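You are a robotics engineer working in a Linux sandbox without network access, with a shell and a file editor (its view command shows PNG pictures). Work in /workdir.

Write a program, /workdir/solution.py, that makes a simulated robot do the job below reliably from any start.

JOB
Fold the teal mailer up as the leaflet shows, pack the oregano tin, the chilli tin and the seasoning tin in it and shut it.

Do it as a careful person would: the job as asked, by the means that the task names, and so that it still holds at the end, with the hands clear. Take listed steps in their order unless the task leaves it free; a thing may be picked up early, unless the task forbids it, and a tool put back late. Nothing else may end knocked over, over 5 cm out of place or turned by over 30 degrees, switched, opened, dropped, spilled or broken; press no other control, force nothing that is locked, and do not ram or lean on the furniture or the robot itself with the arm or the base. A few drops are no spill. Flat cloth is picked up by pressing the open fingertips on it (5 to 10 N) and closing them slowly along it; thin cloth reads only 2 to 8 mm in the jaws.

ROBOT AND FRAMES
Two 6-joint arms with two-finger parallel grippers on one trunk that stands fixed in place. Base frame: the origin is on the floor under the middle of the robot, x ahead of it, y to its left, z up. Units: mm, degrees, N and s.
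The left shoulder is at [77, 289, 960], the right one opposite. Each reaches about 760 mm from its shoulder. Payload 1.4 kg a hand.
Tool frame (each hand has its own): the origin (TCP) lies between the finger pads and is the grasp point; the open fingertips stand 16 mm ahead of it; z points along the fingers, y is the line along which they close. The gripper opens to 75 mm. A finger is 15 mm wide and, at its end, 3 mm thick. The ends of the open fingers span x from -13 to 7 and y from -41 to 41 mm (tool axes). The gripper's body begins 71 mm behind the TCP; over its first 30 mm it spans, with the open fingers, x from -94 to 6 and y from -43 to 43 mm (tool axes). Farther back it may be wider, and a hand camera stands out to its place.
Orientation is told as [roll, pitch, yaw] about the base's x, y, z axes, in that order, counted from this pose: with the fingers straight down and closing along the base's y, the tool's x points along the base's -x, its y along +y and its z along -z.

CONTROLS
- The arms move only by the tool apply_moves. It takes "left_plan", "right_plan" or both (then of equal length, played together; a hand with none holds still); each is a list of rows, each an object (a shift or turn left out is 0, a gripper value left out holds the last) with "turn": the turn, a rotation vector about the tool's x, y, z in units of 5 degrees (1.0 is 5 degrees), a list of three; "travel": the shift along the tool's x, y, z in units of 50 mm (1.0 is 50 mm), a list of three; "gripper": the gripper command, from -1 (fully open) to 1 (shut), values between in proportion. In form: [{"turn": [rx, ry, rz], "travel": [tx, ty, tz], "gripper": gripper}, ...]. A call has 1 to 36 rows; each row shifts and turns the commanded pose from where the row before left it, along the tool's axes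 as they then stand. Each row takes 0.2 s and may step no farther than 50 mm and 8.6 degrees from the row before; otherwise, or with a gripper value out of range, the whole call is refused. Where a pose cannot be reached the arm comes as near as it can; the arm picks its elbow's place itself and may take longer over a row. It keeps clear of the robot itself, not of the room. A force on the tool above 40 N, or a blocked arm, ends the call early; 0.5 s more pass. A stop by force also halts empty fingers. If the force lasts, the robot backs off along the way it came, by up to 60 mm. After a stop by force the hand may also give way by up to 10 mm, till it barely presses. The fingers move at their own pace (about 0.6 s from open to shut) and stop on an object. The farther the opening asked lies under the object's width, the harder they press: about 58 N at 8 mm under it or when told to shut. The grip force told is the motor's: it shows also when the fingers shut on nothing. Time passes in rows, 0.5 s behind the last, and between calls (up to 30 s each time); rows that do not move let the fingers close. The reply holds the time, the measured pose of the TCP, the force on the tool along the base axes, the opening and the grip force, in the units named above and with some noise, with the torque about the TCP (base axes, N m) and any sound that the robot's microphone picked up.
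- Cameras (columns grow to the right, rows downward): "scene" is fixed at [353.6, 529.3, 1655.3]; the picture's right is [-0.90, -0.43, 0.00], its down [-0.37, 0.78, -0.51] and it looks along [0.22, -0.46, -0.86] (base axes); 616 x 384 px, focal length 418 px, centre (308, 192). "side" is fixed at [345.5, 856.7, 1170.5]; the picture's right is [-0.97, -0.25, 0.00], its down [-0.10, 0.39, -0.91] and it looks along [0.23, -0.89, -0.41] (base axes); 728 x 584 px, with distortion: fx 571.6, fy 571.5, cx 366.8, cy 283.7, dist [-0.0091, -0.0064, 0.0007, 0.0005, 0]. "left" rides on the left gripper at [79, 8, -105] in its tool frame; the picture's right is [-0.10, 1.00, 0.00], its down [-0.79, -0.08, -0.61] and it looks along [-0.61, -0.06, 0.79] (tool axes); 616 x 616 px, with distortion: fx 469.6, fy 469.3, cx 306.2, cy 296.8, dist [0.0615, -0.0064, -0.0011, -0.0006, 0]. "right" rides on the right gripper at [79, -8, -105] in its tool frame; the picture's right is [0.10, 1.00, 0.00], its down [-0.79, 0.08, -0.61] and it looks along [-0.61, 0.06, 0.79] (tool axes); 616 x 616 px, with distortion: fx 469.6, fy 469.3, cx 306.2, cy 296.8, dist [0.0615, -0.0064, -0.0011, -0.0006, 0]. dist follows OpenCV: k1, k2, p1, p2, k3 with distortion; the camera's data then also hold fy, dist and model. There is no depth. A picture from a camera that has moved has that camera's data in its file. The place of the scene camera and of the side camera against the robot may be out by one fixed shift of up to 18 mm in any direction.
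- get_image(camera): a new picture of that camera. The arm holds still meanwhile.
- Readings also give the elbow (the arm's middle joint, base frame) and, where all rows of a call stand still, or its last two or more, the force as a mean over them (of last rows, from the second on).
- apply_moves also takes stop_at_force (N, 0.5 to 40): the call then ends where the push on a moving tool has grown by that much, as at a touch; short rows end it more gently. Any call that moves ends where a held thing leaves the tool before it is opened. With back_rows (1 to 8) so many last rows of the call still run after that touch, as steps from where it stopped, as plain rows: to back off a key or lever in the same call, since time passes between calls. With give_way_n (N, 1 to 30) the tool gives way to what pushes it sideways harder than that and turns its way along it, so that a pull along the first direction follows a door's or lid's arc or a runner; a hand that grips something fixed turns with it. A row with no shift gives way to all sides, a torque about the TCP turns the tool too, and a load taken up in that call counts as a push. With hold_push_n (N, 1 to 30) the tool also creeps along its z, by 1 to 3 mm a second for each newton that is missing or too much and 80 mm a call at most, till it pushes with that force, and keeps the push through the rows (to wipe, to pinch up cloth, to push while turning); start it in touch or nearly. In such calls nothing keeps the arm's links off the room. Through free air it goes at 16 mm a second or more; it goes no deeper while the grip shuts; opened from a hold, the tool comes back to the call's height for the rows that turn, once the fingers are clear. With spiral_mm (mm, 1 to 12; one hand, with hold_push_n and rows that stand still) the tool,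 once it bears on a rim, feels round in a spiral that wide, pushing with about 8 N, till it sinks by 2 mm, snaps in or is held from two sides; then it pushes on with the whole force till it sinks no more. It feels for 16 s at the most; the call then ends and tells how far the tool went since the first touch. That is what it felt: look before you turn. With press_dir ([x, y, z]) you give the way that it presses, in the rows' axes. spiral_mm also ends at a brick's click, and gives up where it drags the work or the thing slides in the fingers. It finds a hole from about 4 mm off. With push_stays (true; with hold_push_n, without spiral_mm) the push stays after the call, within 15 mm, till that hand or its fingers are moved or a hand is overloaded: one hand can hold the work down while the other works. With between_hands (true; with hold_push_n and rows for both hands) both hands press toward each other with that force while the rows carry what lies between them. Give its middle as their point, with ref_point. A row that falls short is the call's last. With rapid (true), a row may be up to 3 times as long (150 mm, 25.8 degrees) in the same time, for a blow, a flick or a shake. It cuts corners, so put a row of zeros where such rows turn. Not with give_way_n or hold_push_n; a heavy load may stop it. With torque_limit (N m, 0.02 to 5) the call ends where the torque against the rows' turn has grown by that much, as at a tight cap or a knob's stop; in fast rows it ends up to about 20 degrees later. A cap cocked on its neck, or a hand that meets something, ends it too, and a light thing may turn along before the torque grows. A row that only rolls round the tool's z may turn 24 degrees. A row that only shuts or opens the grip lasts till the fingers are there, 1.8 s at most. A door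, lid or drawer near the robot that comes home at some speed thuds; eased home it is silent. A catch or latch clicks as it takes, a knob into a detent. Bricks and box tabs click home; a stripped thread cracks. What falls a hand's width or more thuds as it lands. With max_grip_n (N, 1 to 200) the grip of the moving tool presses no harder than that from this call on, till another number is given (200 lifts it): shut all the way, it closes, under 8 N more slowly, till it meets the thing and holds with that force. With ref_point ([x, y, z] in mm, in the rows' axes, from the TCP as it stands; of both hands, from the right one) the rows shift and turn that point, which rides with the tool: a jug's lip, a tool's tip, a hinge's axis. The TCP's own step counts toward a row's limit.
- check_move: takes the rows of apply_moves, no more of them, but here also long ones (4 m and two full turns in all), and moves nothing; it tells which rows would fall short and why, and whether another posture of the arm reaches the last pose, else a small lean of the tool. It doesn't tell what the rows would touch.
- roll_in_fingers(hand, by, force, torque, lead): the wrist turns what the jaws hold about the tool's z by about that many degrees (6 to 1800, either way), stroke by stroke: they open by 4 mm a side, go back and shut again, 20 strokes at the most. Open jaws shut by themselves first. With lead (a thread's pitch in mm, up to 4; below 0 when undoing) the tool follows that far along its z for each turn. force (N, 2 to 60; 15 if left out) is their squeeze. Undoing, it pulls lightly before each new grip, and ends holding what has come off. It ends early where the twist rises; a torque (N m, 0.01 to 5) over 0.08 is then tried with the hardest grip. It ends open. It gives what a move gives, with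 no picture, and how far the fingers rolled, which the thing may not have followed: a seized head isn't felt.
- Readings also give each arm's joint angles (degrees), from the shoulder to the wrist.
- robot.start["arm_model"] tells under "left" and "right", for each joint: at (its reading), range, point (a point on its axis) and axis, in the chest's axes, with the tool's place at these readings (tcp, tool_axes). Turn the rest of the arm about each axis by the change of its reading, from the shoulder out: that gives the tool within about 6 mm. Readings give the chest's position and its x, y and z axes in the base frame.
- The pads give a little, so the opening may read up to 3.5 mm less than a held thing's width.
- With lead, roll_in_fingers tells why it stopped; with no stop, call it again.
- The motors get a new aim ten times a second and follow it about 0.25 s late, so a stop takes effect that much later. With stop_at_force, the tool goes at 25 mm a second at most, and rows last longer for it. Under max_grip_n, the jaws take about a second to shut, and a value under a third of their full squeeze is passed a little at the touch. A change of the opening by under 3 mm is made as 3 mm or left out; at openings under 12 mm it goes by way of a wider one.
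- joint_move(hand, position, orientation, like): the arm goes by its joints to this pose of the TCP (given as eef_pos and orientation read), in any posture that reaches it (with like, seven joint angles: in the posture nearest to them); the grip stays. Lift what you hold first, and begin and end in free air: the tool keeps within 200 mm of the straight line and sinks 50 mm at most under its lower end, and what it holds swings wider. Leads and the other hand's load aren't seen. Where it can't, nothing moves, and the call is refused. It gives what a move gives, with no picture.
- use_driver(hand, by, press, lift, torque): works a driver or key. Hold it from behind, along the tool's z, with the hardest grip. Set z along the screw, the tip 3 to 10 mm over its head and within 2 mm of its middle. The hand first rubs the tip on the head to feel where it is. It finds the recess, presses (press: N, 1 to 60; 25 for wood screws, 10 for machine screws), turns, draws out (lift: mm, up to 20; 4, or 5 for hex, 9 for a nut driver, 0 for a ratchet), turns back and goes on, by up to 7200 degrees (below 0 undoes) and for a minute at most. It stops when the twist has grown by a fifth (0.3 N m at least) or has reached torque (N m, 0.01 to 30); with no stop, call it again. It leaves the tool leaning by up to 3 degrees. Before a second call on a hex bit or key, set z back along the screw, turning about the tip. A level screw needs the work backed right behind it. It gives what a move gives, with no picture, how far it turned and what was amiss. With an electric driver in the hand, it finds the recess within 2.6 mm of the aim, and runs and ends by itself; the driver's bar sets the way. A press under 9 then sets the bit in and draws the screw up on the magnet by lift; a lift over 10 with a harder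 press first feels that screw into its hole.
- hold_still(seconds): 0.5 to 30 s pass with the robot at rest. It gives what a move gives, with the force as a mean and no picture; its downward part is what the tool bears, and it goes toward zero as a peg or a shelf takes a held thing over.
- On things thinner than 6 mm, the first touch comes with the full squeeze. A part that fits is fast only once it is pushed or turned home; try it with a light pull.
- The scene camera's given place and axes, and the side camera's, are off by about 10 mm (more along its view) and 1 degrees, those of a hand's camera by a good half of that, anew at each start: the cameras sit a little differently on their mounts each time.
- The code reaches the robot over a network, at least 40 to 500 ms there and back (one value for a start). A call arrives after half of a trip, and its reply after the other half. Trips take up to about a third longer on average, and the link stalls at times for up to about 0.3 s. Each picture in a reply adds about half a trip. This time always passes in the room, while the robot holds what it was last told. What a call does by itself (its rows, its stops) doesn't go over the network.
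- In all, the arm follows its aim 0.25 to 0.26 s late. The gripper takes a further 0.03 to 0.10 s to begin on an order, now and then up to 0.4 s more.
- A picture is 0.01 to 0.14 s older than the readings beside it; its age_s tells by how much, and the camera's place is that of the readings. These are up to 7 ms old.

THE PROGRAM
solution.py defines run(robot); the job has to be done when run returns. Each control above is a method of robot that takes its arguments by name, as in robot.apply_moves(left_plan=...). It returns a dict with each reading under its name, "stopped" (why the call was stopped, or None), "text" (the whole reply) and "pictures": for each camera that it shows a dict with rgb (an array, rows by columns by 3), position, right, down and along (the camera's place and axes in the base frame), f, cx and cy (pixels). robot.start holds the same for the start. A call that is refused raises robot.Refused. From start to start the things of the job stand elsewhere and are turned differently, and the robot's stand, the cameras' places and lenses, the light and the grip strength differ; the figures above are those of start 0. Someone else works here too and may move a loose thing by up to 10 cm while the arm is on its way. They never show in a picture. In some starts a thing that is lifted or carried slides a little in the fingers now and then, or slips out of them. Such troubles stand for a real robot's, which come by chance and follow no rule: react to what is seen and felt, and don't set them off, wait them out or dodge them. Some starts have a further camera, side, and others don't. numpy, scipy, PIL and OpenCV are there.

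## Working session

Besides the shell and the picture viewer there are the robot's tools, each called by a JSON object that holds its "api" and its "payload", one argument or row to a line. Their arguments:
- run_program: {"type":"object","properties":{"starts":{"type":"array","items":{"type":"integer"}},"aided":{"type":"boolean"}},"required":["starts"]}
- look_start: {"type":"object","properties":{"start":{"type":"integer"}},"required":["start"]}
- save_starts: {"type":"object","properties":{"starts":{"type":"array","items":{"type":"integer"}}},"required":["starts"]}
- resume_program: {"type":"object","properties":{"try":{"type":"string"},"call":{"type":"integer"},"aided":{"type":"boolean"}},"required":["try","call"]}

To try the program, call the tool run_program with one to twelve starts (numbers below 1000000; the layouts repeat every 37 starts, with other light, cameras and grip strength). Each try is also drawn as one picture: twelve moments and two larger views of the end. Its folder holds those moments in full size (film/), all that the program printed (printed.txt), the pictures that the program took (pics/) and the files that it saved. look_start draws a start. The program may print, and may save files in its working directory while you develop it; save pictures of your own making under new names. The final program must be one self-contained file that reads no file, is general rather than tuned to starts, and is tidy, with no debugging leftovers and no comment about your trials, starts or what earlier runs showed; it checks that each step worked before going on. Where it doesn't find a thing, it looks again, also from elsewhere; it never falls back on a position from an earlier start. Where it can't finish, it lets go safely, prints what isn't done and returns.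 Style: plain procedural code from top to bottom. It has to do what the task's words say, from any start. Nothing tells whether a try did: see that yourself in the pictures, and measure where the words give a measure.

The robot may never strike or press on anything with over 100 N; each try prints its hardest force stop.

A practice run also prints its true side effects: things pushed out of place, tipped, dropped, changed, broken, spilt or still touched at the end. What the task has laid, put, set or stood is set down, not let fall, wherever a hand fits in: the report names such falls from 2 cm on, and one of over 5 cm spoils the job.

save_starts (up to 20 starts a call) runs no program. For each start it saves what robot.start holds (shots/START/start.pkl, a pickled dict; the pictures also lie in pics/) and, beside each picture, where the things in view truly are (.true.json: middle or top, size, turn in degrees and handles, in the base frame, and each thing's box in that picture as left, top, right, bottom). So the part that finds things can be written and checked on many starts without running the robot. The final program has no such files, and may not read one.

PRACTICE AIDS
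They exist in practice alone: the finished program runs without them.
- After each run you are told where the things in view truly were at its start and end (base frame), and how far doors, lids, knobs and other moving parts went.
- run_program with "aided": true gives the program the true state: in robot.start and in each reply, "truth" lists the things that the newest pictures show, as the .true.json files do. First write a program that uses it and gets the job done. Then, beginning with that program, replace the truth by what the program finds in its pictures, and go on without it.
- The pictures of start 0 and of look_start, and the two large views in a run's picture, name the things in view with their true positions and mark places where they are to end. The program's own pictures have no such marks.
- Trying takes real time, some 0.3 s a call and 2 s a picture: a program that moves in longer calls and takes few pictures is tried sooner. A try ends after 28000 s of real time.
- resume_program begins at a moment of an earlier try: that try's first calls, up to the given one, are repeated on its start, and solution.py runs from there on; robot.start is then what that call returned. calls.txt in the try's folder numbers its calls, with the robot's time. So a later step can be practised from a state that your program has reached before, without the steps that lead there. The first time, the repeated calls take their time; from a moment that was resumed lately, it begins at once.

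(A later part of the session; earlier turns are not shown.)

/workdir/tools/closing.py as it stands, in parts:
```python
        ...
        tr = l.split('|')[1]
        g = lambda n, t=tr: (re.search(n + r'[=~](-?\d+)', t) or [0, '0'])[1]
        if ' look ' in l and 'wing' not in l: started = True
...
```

```bash
cd /workdir; awk '/^#385 /,0' runs/067_start57/log.txt | grep -v '^#[0-9]* t[0-9]\|   aim\|STATE\|   fly.* lack [0-2] ' | sed 's/ sd \[[^]]*\]//; s/  */ /g' | cut -c1-215 | sed -n 8,52p
```

```text
===== back
#423 look 378/394 m140 [-0.5 -0.3 0. ] front=-2(0.8) back=9(1.7) lid=4(5.4) tuck=1(6.0) front ear R=-1(1.1) back ear R=-2(1.3) outer R=-3(1.7) top R=2(4.6) inner R=3(4.5) wing R=-2(4.4) front ear L=0(1.6) back ear L
#428 look 130/167 m136 [-0.6 1.1 -0.2] back=8(0.7) lid=7(1.1) tuck=-1(1.9) | M[400 184 741] y-10 t0 back=9 lid=7
prise 0 gap 52.7 M[400 184 741] y-10 t0 back=9 lid=7
#435 look 293/366 m320 [-0.2 -1. -0.3] back=37(0.5) lid=10(0.8) tuck=-2(1.0) | M[400 184 741] y-10 t0 back=37 lid=10
 fly left size 110 lack 18 ends [31.2 57.4] ['hover', 'raise_back_wall', 'run']
 fly left size 110 lack 5 ends [31. 43.7] ['survey', 'inspect', 'raise_back_wall']
#458 look 273/333 m374 [1.3 1.7 0.1] back=82(0.6) lid=-18(0.8) tuck=-2(1.0) back ear L=-8(0.9) back ear R=-10(1.0) | M[400 184 741] y-10 t0 back=81 beL=-9 lid=-16
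OK back #459 1181s wait 1237 cpu 140
===== front
#464 look 81/94 m182 [0.9 1.3 0.4] floor=9(0.4) back=70(1.6) lid=-16(2.1) | M[401 185 751] y-10 t9 back=68 beL=-9 lid=-16
#492 look 269/299 m439 [-0.9 -0.6 -0.2] front=94(0.4) back=69(0.6) lid=-15(1.2) front ear L=-32(5.0) front ear R=-38(0.5) | M[401 185 741] y-10 t0 back=68 beL=-9 beR=-9 feL=-39 feR=-39 front=95 lid=-16
OK front #492 85s wait 1317 cpu 145
===== sideR
#494 look 82/122 m169 [-0.1 -0.4 0.1] | M[401 185 741] y-10 t0 back=68 beL=-9 beR~-9 feL=-39 feR=-39 front=95 lid=-16
make_way left 0 [455. 180. -4.] 14.0 way 14.0 [0. 0.] take_hold
#504 look 258/340 m514 [-2. -0. -0.] back=69(1.8) lid=-15(2.3) | M[465 174 741] y-4 t0 back=68 beL=-9 beR=-9 feL=-39 feR=-39 front=91 lid=-16
#508 look 79/125 m148 [ 0.5 -0.7 0. ] | M[471 172 741] y-4 t0 back=69 beL=-9 beR~-9 feL=-39 feR=-39 front=90 lid=-16
make_way right 1 [410. 195. -74.] 14.0 way 14.0 [ 0. 40.] fold_ear
#517 look 296/351 m215 [ 1.4 -0.8 -0.1] back=69(0.4) lid=-17(1.3) | M[419 189 741] y-74 t0 back=69 beL=-9 beR~-9 feL=-39 feR=-39 front=90 lid=-16
#537 look 194/227 m345 [-3. -0.4 2. ] back=69(0.7) lid=-18(2.2) front ear R=92(0.8) back ear R=-7(1.1) | M[422 190 742] y-72 t0 back=69 beL=-9 beR~-9 feL=-39 feR=93 front=91 lid=-16
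make_way right 1 [380. 180. -88.] 14.0 way 14.0 [ 0. 40.] fold_ear
#545 look 309/334 m258 [ 3.3 -1.4 -1.9] back=69(0.6) lid=-16(0.8) | M[390 174 741] y-90 t0 back=69 beL=-9 beR~-9 feL=-39 feR=93 front=90 lid=-16
#564 look 303/344 m245 [-1.1 -1.9 0.2] back=65(0.7) lid=-16(1.1) front ear R=92(1.0) back ear R=86(0.6) | M[390 174 742] y-90 t0 back=65 beL=-9 beR=86 feL=-39 feR=93 front=92 lid~-16
make_way right 0 [384.5 175.8 -89.5] 7.0 way 14.0 [0. 0.] lift_side
#578 look 265/319 m275 [-0.3 2.2 0.5] back=65(0.6) lid=-15(1.0) outer R=31(0.9) top R=4(4.1) inner R=4(4.2) front ear R=92(0.9) | M[396 178 742] y-89 t0 back=65 beL=-6 beR~86 feL=-39 feR=93 front=91 lid~-16 outR~34
make_way right 0 [365. 165. -95.] 14.0 way 14.0 [0. 0.] right_back_wall
#586 look 328/373 m284 [ 1.7 -0.7 -0.6] back=65(0.5) lid=-15(0.9) | M[379 161 741] y-95 t0 back=66 beL=-6 beR=86 feL=-39 feR=93 front=90 lid~-16 outR~34
#593 look 196/281 m230 [ 0.8 -0.8 0.1] back=83(0.5) lid=-15(0.9) | M[380 162 742] y-95 t0 back=81 beL=-6 beR~86 feL=-39 feR=93 front=91 lid=-14 outR~34
make_way right 0 [374.7 161.1 -94.6] 14.0 way 14.0 [0. 0.] right_back_wall
#600 look 199/294 m246 [-0.1 -0.7 -0.1] back=84(0.6) lid=-14(0.9) | M[380 162 742] y-95 t0 back=82 beL=-6 beR~86 feL=-39 feR=93 front=92 lid=-12 outR~34
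make_way right 0 [374.4 161.3 -94.6] 14.0 way 14.0 [0. 0.] roll_side
#641 look 233/350 m224 [-0.4 1.7 -0.4] back=82(0.5) lid=-12(0.8) outer R=52(0.4) top R=50(3.7) inner R=57(3.9) | M[380 161 742] y-95 t0 back=82 beL=-6 beR~86 feL=-39 feR=90 front=92 inR=71 lid~-12 outR~52 topR~39
make_way right 0 [376.6 161.5 -94.8] 14.0 way 14.0 [0. 0.] right_back_wall
#648 look 206/286 m212 [-0.2 -2. 0.4] back=82(0.6) lid=-11(0.9) | M[380 161 742] y-95 t0 back=82 beL=-6 beR~86 feL=-39 feR~90 front=92 inR=71 lid~-12 outR~52 topR~39
make_way right 0 [374.7 161.4 -94.4] 14.0 way 14.0 [0. 0.] right_back_wall
#655 look 179/275 m230 [ 0.1 -0.6 0.1] back=86(0.7) lid=-5(0.9) | M[380 161 742] y-95 t0 back=84 beL=-6 beR~86 feL=-39 feR~90 front=92 inR=71 lid~-3 outR~52 topR~39
make_way right 0 [374.2 161.2 -94.4] 14.0 way 14.0 [0. 0.] roll_side
#676 look 223/353 m230 [-0.7 2.5 -0.3] back=84(0.6) lid=-3(0.8) outer R=52(0.4) top R=50(3.8) inner R=57(3.9) | M[380 161 742] y-95 t0 back=83 beL=-6 beR~86 feL=-39 feR~93 front=91 inR=71 lid~-3 outR~52 topR~39
make_way right 0 [376.8 161.5 -94.7] 14.0 way 14.0 [0. 0.] right_back_wall
#683 look 180/271 m228 [ 0.6 -1.3 0.2] back=85(0.6) lid=-4(0.8) | M[380 161 742] y-94 t0 back=84 beL=-6 beR~86 feL=-39 feR~93 front=91 inR~71 lid=-2 outR~52 topR~39
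make_way right 0 [375.9 161.1 -94.2] 14.0 way 14.0 [0. 0.] roll_side
#704 look 237/354 m229 [-0.9 1.3 -0.3] back=84(0.6) lid=-3(1.0) outer R=52(0.4) top R=49(3.8) inner R=57(3.9) | M[381 161 742] y-94 t0 back=83 beL=-6 beR~86 feL=-39 feR~93 front=91 inR=71 lid~-3 outR~52 topR~39
make_way right 0 [377.3 161.8 -94.5] 14.0 way 14.0 [0. 0.] right_back_wall
#711 look 185/267 m266 [ 0.9 -1.5 0.3] back=86(0.7) lid=-5(0.9) | M[381 161 742] y-94 t0 back=84 beL=-6 beR~86 feL=-39 feR~93 front=91 inR~71 lid=-2 outR~52 topR~39
```

```bash
cd /workdir; awk '/^#600 /,/^#641 /' runs/067_start57/log.txt | grep -v "   aim" | sed 's/L\[[^]]*\] F\[[^]]*\] w[0-9.]* g[0-9]* //; s/M\[[^]]*\] y-9[0-9] t0//; s/beL.-6 //; s/feL.-39 //; s/lid.-12 //; s/  */ /g' | cut -c1-170; echo; awk '/^#655 /,/^#676 /' runs/067_start57/log.txt | grep -v "   aim" | sed 's/L\[[^]]*\] F\[[^]]*\] w[0-9.]* g[0-9]* //; s/M\[[^]]*\] y-9[0-9] t0//; s/beL.-6 //; s/feL.-39 //; s/lid.-3 //; s/  */ /g' | cut -c1-170 | tail -12
```

```text
#600 look 199/294 m246 [-0.1 -0.7 -0.1] sd [1.1 0.9 0.2] back=84(0.6) lid=-14(0.9) | back=82 beR~86 feR=93 front=92 outR~34
make_way right 0 [374.4 161.3 -94.6] 14.0 way 14.0 [0. 0.] roll_side
#601 t1582 | back=82 beR~86 feR=93 front=92 outR~34 
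#602 t1586 R[254.7 -22.6 71.6] F[-1. 5. -2.] w0.0 g43 | back=82 beR~86 feR=93 front=92 outR=31 
#603 t1588 R[199.8 -22. 43.6] F[ 4. -5. 5.] w0.0 g43 | back=82 beR=86 feR=93 front=92 outR=31 
#604 t1589 R[194.8 -19.7 60.5] F[-0. 2. 2.] w0.0 g43 | back=82 beR=86 feR=93 front=92 outR=34 
#605 t1590 R[177.6 -22.8 82. ] F[-1. 0. -4.] w0.0 g43 | back~82 beR=86 feR=93 front=92 outR=45 
#606 t1591 R[163.2 -22.4 87.1] F[ 1. 1. -3.] w30.0 g0 | back~82 beR=86 feR=93 front=92 inR=2 outR=59 topR=3 
#607 t1592 R[144.6 -22.3 90. ] F[ 6. -5. 1.] w60.0 g0 | back~82 beR=86 feR=93 front=92 inR=4 outR=74 topR=5 
#608 t1593 R[115.8 -20.2 88.5] F[ 3. -3. 1.] w60.0 g0 | back~82 beR=89 feR=93 front=92 inR=4 outR=89 topR=5 
#609 t1594 R[ 93. -21.3 80.5] F[ 7. -5. 2.] w47.8 g0 | back~82 beR=91 feR=93 front=92 inR=13 outR=90 topR=24 
#610 t1595 R[ 85. -20.8 70.7] F[ 4. -2. 2.] w56.8 g0 | back~82 beR=91 feR=93 front=92 inR=14 outR=90 topR=48 
#611 t1597 R[ 81.5 -19.9 61.5] F[ 3. -0. 2.] w56.8 g0 | back=82 beR=91 feR=93 front=92 inR=22 outR=90 topR=61 
#612 t1598 R[ 77.9 -20.2 54.7] F[ 6. -3. 2.] w53.8 g0 | back=82 beR=91 feR=93 front=92 inR=35 outR=90 topR=64 
#613 t1599 R[ 75.5 -20.3 49.3] F[ 4. -2. 4.] w48.8 g0 | back=82 beR=90 feR=93 front=91 inR=43 outR=90 topR=68 
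#614 t1600 R[ 77.7 -20.7 39.8] F[ 4. -2. 3.] w41.8 g0 | back=83 beR=90 feR=93 front=91 inR=60 outR=90 topR=68 
#615 t1601 R[ 81.9 -21.1 32.8] F[-8. 5. 2.] w32.8 g1 | back=83 beR=90 feR=93 front=91 inR=76 outR=90 topR=69 
#616 t1602 R[ 87.9 -20.5 24.2] F[ 8. -5. 3.] w24.0 g0 | back=82 beR=89 feR=92 front=91 inR=89 outR=89 topR=72 
#617 t1605 R[ 82.2 -21.6 5.4] F[ 9. -6. 2.] w38.2 g0 | back=82 beR=89 feR=92 front=91 inR=88 outR=88 topR=67 
#618 t1606 R[ 88. -19.4 5.9] F[-4. 3. 0.] w22.2 g1 | back=82 beR=89 feR=90 front=91 inR=101 outR=89 topR=68 
#619 t1608 R[ 93.1 -19.8 6.7] F[-3. 3. -1.] w12.0 g1 | back=83 beR=90 feR=90 front=91 inR=111 outR=90 topR=67 
#620 t1610 R[ 94.3 -19.8 6.9] F[-3. 1. 0.] w8.5 g56 | back=83 beR=90 feR=90 front=91 inR=113 outR=90 topR=67 
#621 t1612 R[ 90.9 -20. 23.7] F[-3. 1. -2.] w18.8 g0 | back=83 beR=89 feR=90 front=91 inR=107 outR=89 topR=62 
#622 t1614 R[ 94.2 -19.6 23.4] F[ 2. -1. -3.] w8.2 g49 | back=82 beR=90 feR=90 front=91 inR=115 outR=90 topR=64 
#623 t1616 R[ 93.4 -21. 22.2] F[-7. 5. 7.] w8.2 g48 | back=82 beR=90 feR=90 front=91 inR=116 outR=90 topR=64 
#624 t1618 R[ 90.8 -19.3 24.7] F[-2. 1. -2.] w17.5 g0 | back=82 beR=89 feR=90 front=91 inR=108 outR=89 topR=62 
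#625 t1620 R[ 93.5 -19.7 25.4] F[ 1. 0. -0.] w9.5 g1 | back=82 beR=90 feR=90 front=91 inR=116 outR=90 topR=63 
#626 t1622 R[ 94.7 -20.8 7.1] F[-4. 3. 2.] w9.5 g1 | back=82 beR=90 feR=90 front=91 inR=116 outR=90 topR=64 
#627 t1625 R[ 91.1 -20.4 23.5] F[ 5. -3. -1.] w18.8 g1 | back=82 beR=89 feR=90 front=91 inR=109 outR=90 topR=59 
#628 t1626 R[ 93.7 -20.6 23.7] F[-2. -0. -2.] w9.8 g2 | back=82 beR=90 feR=90 front=91 inR=118 outR=90 topR=61 
#629 t1629 R[ 94.4 -21.3 8.5] F[-0. 1. 1.] w9.8 g0 | back=82 beR=90 feR=90 front=91 inR=117 outR=90 topR=63 
#630 t1631 R[ 90.2 -20.5 23. ] F[-3. 3. -3.] w17.8 g1 | back=82 beR=90 feR=90 front=91 inR=110 outR=90 topR=59 
#631 t1632 R[ 93.8 -21.6 22.8] F[-3. 2. -1.] w9.0 g8 | back=82 beR=90 feR=90 front=91 inR=118 outR=90 topR=62 
#632 t1635 R[ 93.9 -21.7 21.2] F[-3. 3. 9.] w9.0 g8 | back=82 beR=90 feR=90 front=91 inR=118 outR=90 topR=62 
#633 t1636 R[ 90.1 -20.5 23.8] F[-0. 0. -2.] w18.0 g1 | back=82 beR=89 feR=90 front=91 inR=109 outR=90 topR=59 
#634 t1638 R[ 93.6 -20.9 23.4] F[-1. 1. -1.] w9.0 g5 | back=82 beR=90 feR=90 front=91 inR=118 outR=90 topR=62 
#635 t1640 R[ 93.5 -21.5 21.1] F[-1. 2. 7.] w9.0 g5 | back=82 beR=90 feR=90 front=91 inR=118 outR=90 topR=62 
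#636 t1642 R[ 92.1 -19.4 22.4] F[-11. 6. -2.] w34.0 g0 | back=82 beR=89 feR=90 front=91 inR=104 outR=89 topR=58 
#637 t1643 R[ 95.3 -24.6 84.2] F[ 7. -5. -3.] w34.0 g0 | back~82 beR=86 feR=90 front=91 inR=71 outR=52 topR=39 
#638 t1646 R[116.7 -29.1 189.1] F[ 1. -2. -3.] w0.0 g42 | back=82 beR~86 feR=90 front=91 inR=71 outR~52 topR=39 
#640 t1649 R[110.8 31.9 210. ] F[ 6. -12. -3.] w0.0 g42 | back=82 beR~86 feR=90 front=92 inR=71 outR~52 topR~39 
#641 look 233/350 m224 [-0.4 1.7 -0.4] sd [1.1 0.9 0.2] back=82(0.5) lid=-12(0.8) outer R=52(0.4) top R=50(3.7) inner R=57(3.9) | back=82 beR~86 feR=90 front=92 inR=71 ou

#664 t1707 R[ 70.3 -19.3 74.4] F[10. -5. 6.] w57.2 g0 | back~84 beR=91 feR=94 front=91 inR=71 outR=90 topR=39 
#665 t1708 R[ 70.4 -19.1 70.1] F[ 9. -4. 7.] w54.2 g0 | back=83 beR=91 feR=94 front=91 inR=71 outR=90 topR=39 
#666 t1709 R[ 72.4 -19.1 66.9] F[10. -3. 10.] w49.2 g0 | back=83 beR=91 feR=95 front=91 inR=71 outR=90 topR=39 
#667 t1710 R[ 75.9 -18.8 64.4] F[ 7. -2. 13.] w41.2 g1 | back=83 beR=91 feR=95 front=91 inR=71 outR=90 topR=39 
#668 t1712 R[ 79.6 -18.7 63.1] F[10. -3. 14.] w33.5 g1 | back=83 beR=91 feR=95 front=91 inR=71 outR=90 topR=39 
#669 t1713 R[ 84.2 -18.5 62.8] F[ 1. -1. 17.] w23.5 g0 | back=83 beR=92 feR=96 front=91 inR=71 outR=90 topR=39 
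#670 t1715 R[ 77.6 -17.9 62.1] F[-2. 0. 21.] w37.8 g2 | back=83 beR=91 feR=93 front=91 inR=71 outR=90 topR=39 
#671 t1716 R[ 95.1 -19.5 64.3] F[-10. 6. -1.] w33.8 g0 | back~83 beR=87 feR=93 front=91 inR=76 outR=77 topR=41 
#672 t1717 R[ 99.5 -21.9 85.5] F[ 0. -0. -2.] w33.8 g0 | back~83 beR=86 feR=93 front=91 inR=71 outR=52 topR=39 
#673 t1720 R[119.4 -29.4 190.6] F[-3. 2. 0.] w0.0 g43 | back=83 beR~86 feR~93 front=91 inR=71 outR~52 topR=39 
#675 t1723 R[111.5 32.4 211.1] F[-2. 3. 2.] w0.0 g43 | back=83 beR~86 feR~93 front=91 inR=71 outR~52 topR~39 
#676 look 223/353 m230 [-0.7 2.5 -0.3] sd [1.1 0.9 0.2] back=84(0.6) lid=-3(0.8) outer R=52(0.4) top R=50(3.8) inner R=57(3.9) | back=83 beR~86 feR~93 front=91 inR=71 out
```

```bash
cd /workdir; cat > tools/rolls.py <<'E'
"""usage: rolls.py PATTERN -- back wall before each first roll, and number of strokes till the clicks"""
import re,glob,sys
for d in sorted(glob.glob('/workdir/runs/%s_start*'%sys.argv[1])):
    L=open(d+'/log.txt').read().split('\n'); out=[]; seen=set(); nud=[]
    for i,l in enumerate(L):
        if l.endswith('right_back_wall'):
            k=next(j for j in range(i+1,len(L)) if L[j].startswith('make_way') or L[j].startswith('FAILED') or j==len(L)-1); lk=[x for x in L[i:k] if ' look ' in x][-1]
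            g=lambda n:(re.search(r'\|.* %s[=~](-?\d+)'%n,lk) or [0,'0'])[1]
            nud.append('%s/%s'%(g('back'),g('lid')))
        if l.endswith('roll_side') and l.split()[1] not in seen:
            seen.add(l.split()[1]); s=l.split()[1][0].upper()
            k=next(j for j in range(i+1,len(L)) if L[j].startswith('make_way') or L[j].startswith('OK') or j==len(L)-1)
            mv=[x for x in L[i:k] if re.match(r'#\d+ t',x)]; first=next(j for j,x in enumerate(mv) if re.search('out%s.(89|90)'%s,x))
            vis=re.search(r'back=(\d+)',[x for x in L[:L.index(mv[first])] if ' look ' in x][-1])[1]
            cl=[j-first for j,x in enumerate(mv) for _ in range(x.count('click'))]
            t=lambda n,x:re.search(n+r'[=~](-?\d+)',x)[1]
            out.append('%s nud %s vis %s true %s front %s clicks %s'%(s,nud,vis,t('back',mv[first]),t('front',mv[first]),cl)); nud=[]
    print(d[14:],' | '.join(out).replace("'",''))
E
python3 tools/rolls.py '06[567]'
```

```text
065_start18 R nud [83/-14, 84/-10] vis 84 true 84 front 90 clicks [18, 18] | L nud [] vis 88 true 89 front 89 clicks [15, 15]
065_start21 R nud [84/-15] vis 84 true 84 front 90 clicks [15, 15] | L nud [] vis 87 true 88 front 89 clicks [15, 15]
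065_start22 R nud [83/-13, 85/-4] vis 84 true 85 front 90 clicks [18, 18] | L nud [] vis 88 true 89 front 89 clicks [15, 15]
065_start23 
065_start24 R nud [83/-17, 85/-4] vis 85 true 85 front 90 clicks [20, 20] | L nud [] vis 88 true 89 front 89 clicks [15, 15]
065_start25 R nud [82/-12, 83/0] vis 83 true 84 front 90 clicks [15, 15] | L nud [] vis 87 true 88 front 89 clicks [15, 15]
065_start26 R nud [85/-15] vis 86 true 85 front 90 clicks [21, 21] | L nud [] vis 88 true 88 front 89 clicks [15, 15]
065_start27 R nud [83/-18, 84/-18] vis 84 true 84 front 90 clicks [15, 15] | L nud [] vis 87 true 88 front 89 clicks [15, 15]
065_start28 R nud [84/-15] vis 84 true 84 front 90 clicks [17, 17] | L nud [] vis 88 true 89 front 88 clicks [14, 14]
065_start29 R nud [84/-15, 86/-5] vis 85 true 84 front 90 clicks [14, 14] | L nud [] vis 88 true 89 front 89 clicks [14, 14]
065_start30 R nud [83/-11, 83/-6] vis 84 true 83 front 90 clicks [17, 17] | L nud [] vis 88 true 89 front 89 clicks [15, 15]
065_start4 R nud [82/-16, 82/-11] vis 81 true 82 front 90 clicks [15, 15] | L nud [] vis 87 true 88 front 89 clicks [15, 15]
066_start1 
066_start10 R nud [84/-15, 85/-9] vis 85 true 85 front 90 clicks [15, 15] | L nud [] vis 88 true 88 front 90 clicks [15, 15]
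066_start23 
066_start31 R nud [82/-12, 82/-12] vis 82 true 82 front 90 clicks [] | L nud [82/-12, 82/-12] vis 88 true 89 front 88 clicks [15, 15]
066_start32 R nud [82/-16, 82/-8] vis 81 true 82 front 89 clicks [33, 33] | L nud [] vis 88 true 89 front 90 clicks [15, 15]
066_start33 R nud [68/-15, 68/-15] vis 68 true 68 front 90 clicks []
066_start34 
066_start35 R nud [83/-13, 84/-6] vis 85 true 84 front 89 clicks [21, 21] | L nud [] vis 87 true 89 front 89 clicks [15, 15]
066_start36 R nud [83/-13, 84/-4] vis 83 true 84 front 90 clicks [23, 23] | L nud [] vis 88 true 89 front 89 clicks [15, 15]
066_start7 R nud [85/-6] vis 85 true 85 front 90 clicks [27, 27] | L nud [] vis 88 true 88 front 90 clicks [14, 14]
067_start1 R nud [83/-14, 84/-8] vis 85 true 84 front 90 clicks [15, 15] | L nud [] vis 88 true 88 front 90 clicks [15, 15]
067_start23 R nud [84/-19] vis 85 true 84 front 90 clicks [23, 23] | L nud [] vis 87 true 89 front 90 clicks [18, 18]
067_start33 R nud [83/-17, 84/-8] vis 83 true 84 front 90 clicks [18, 18] | L nud [] vis 87 true 89 front 89 clicks [15, 15]
067_start34 R nud [83/-13, 84/-4] vis 83 true 84 front 90 clicks [21, 21] | L nud [] vis 87 true 88 front 90 clicks [15, 15]
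067_start37 R nud [84/-18, 85/-10] vis 84 true 85 front 90 clicks [15, 15] | L nud [] vis 88 true 89 front 89 clicks [18, 18]
067_start39 R nud [84/-13, 84/-11] vis 84 true 84 front 90 clicks [18, 18] | L nud [] vis 88 true 89 front 90 clicks [15, 15]
067_start50 R nud [84/-14, 84/-12] vis 84 true 84 front 90 clicks [] | L nud [84/-12] vis 87 true 88 front 90 clicks [15, 15]
067_start52 R nud [83/-14, 84/-10] vis 84 true 84 front 90 clicks [15, 15] | L nud [] vis 88 true 88 front 90 clicks [14, 14]
067_start57 R nud [81/-14, 82/-12] vis 84 true 82 front 92 clicks []
067_start63 R nud [84/-14, 84/-14] vis 85 true 84 front 89 clicks [21, 21] | L nud [] vis 87 true 89 front 89 clicks [18, 18]
```

```bash
cd /workdir; wc -l src/*.py
```

```text
   174 src/a_base.py
   316 src/b_vision.py
   427 src/c_motion.py
   264 src/d_place.py
   194 src/e_fold.py
   316 src/f_sides.py
   153 src/g_tins.py
   205 src/h_lid.py
    80 src/i_job.py
   120 src/x_debug.py
  2249 total
```

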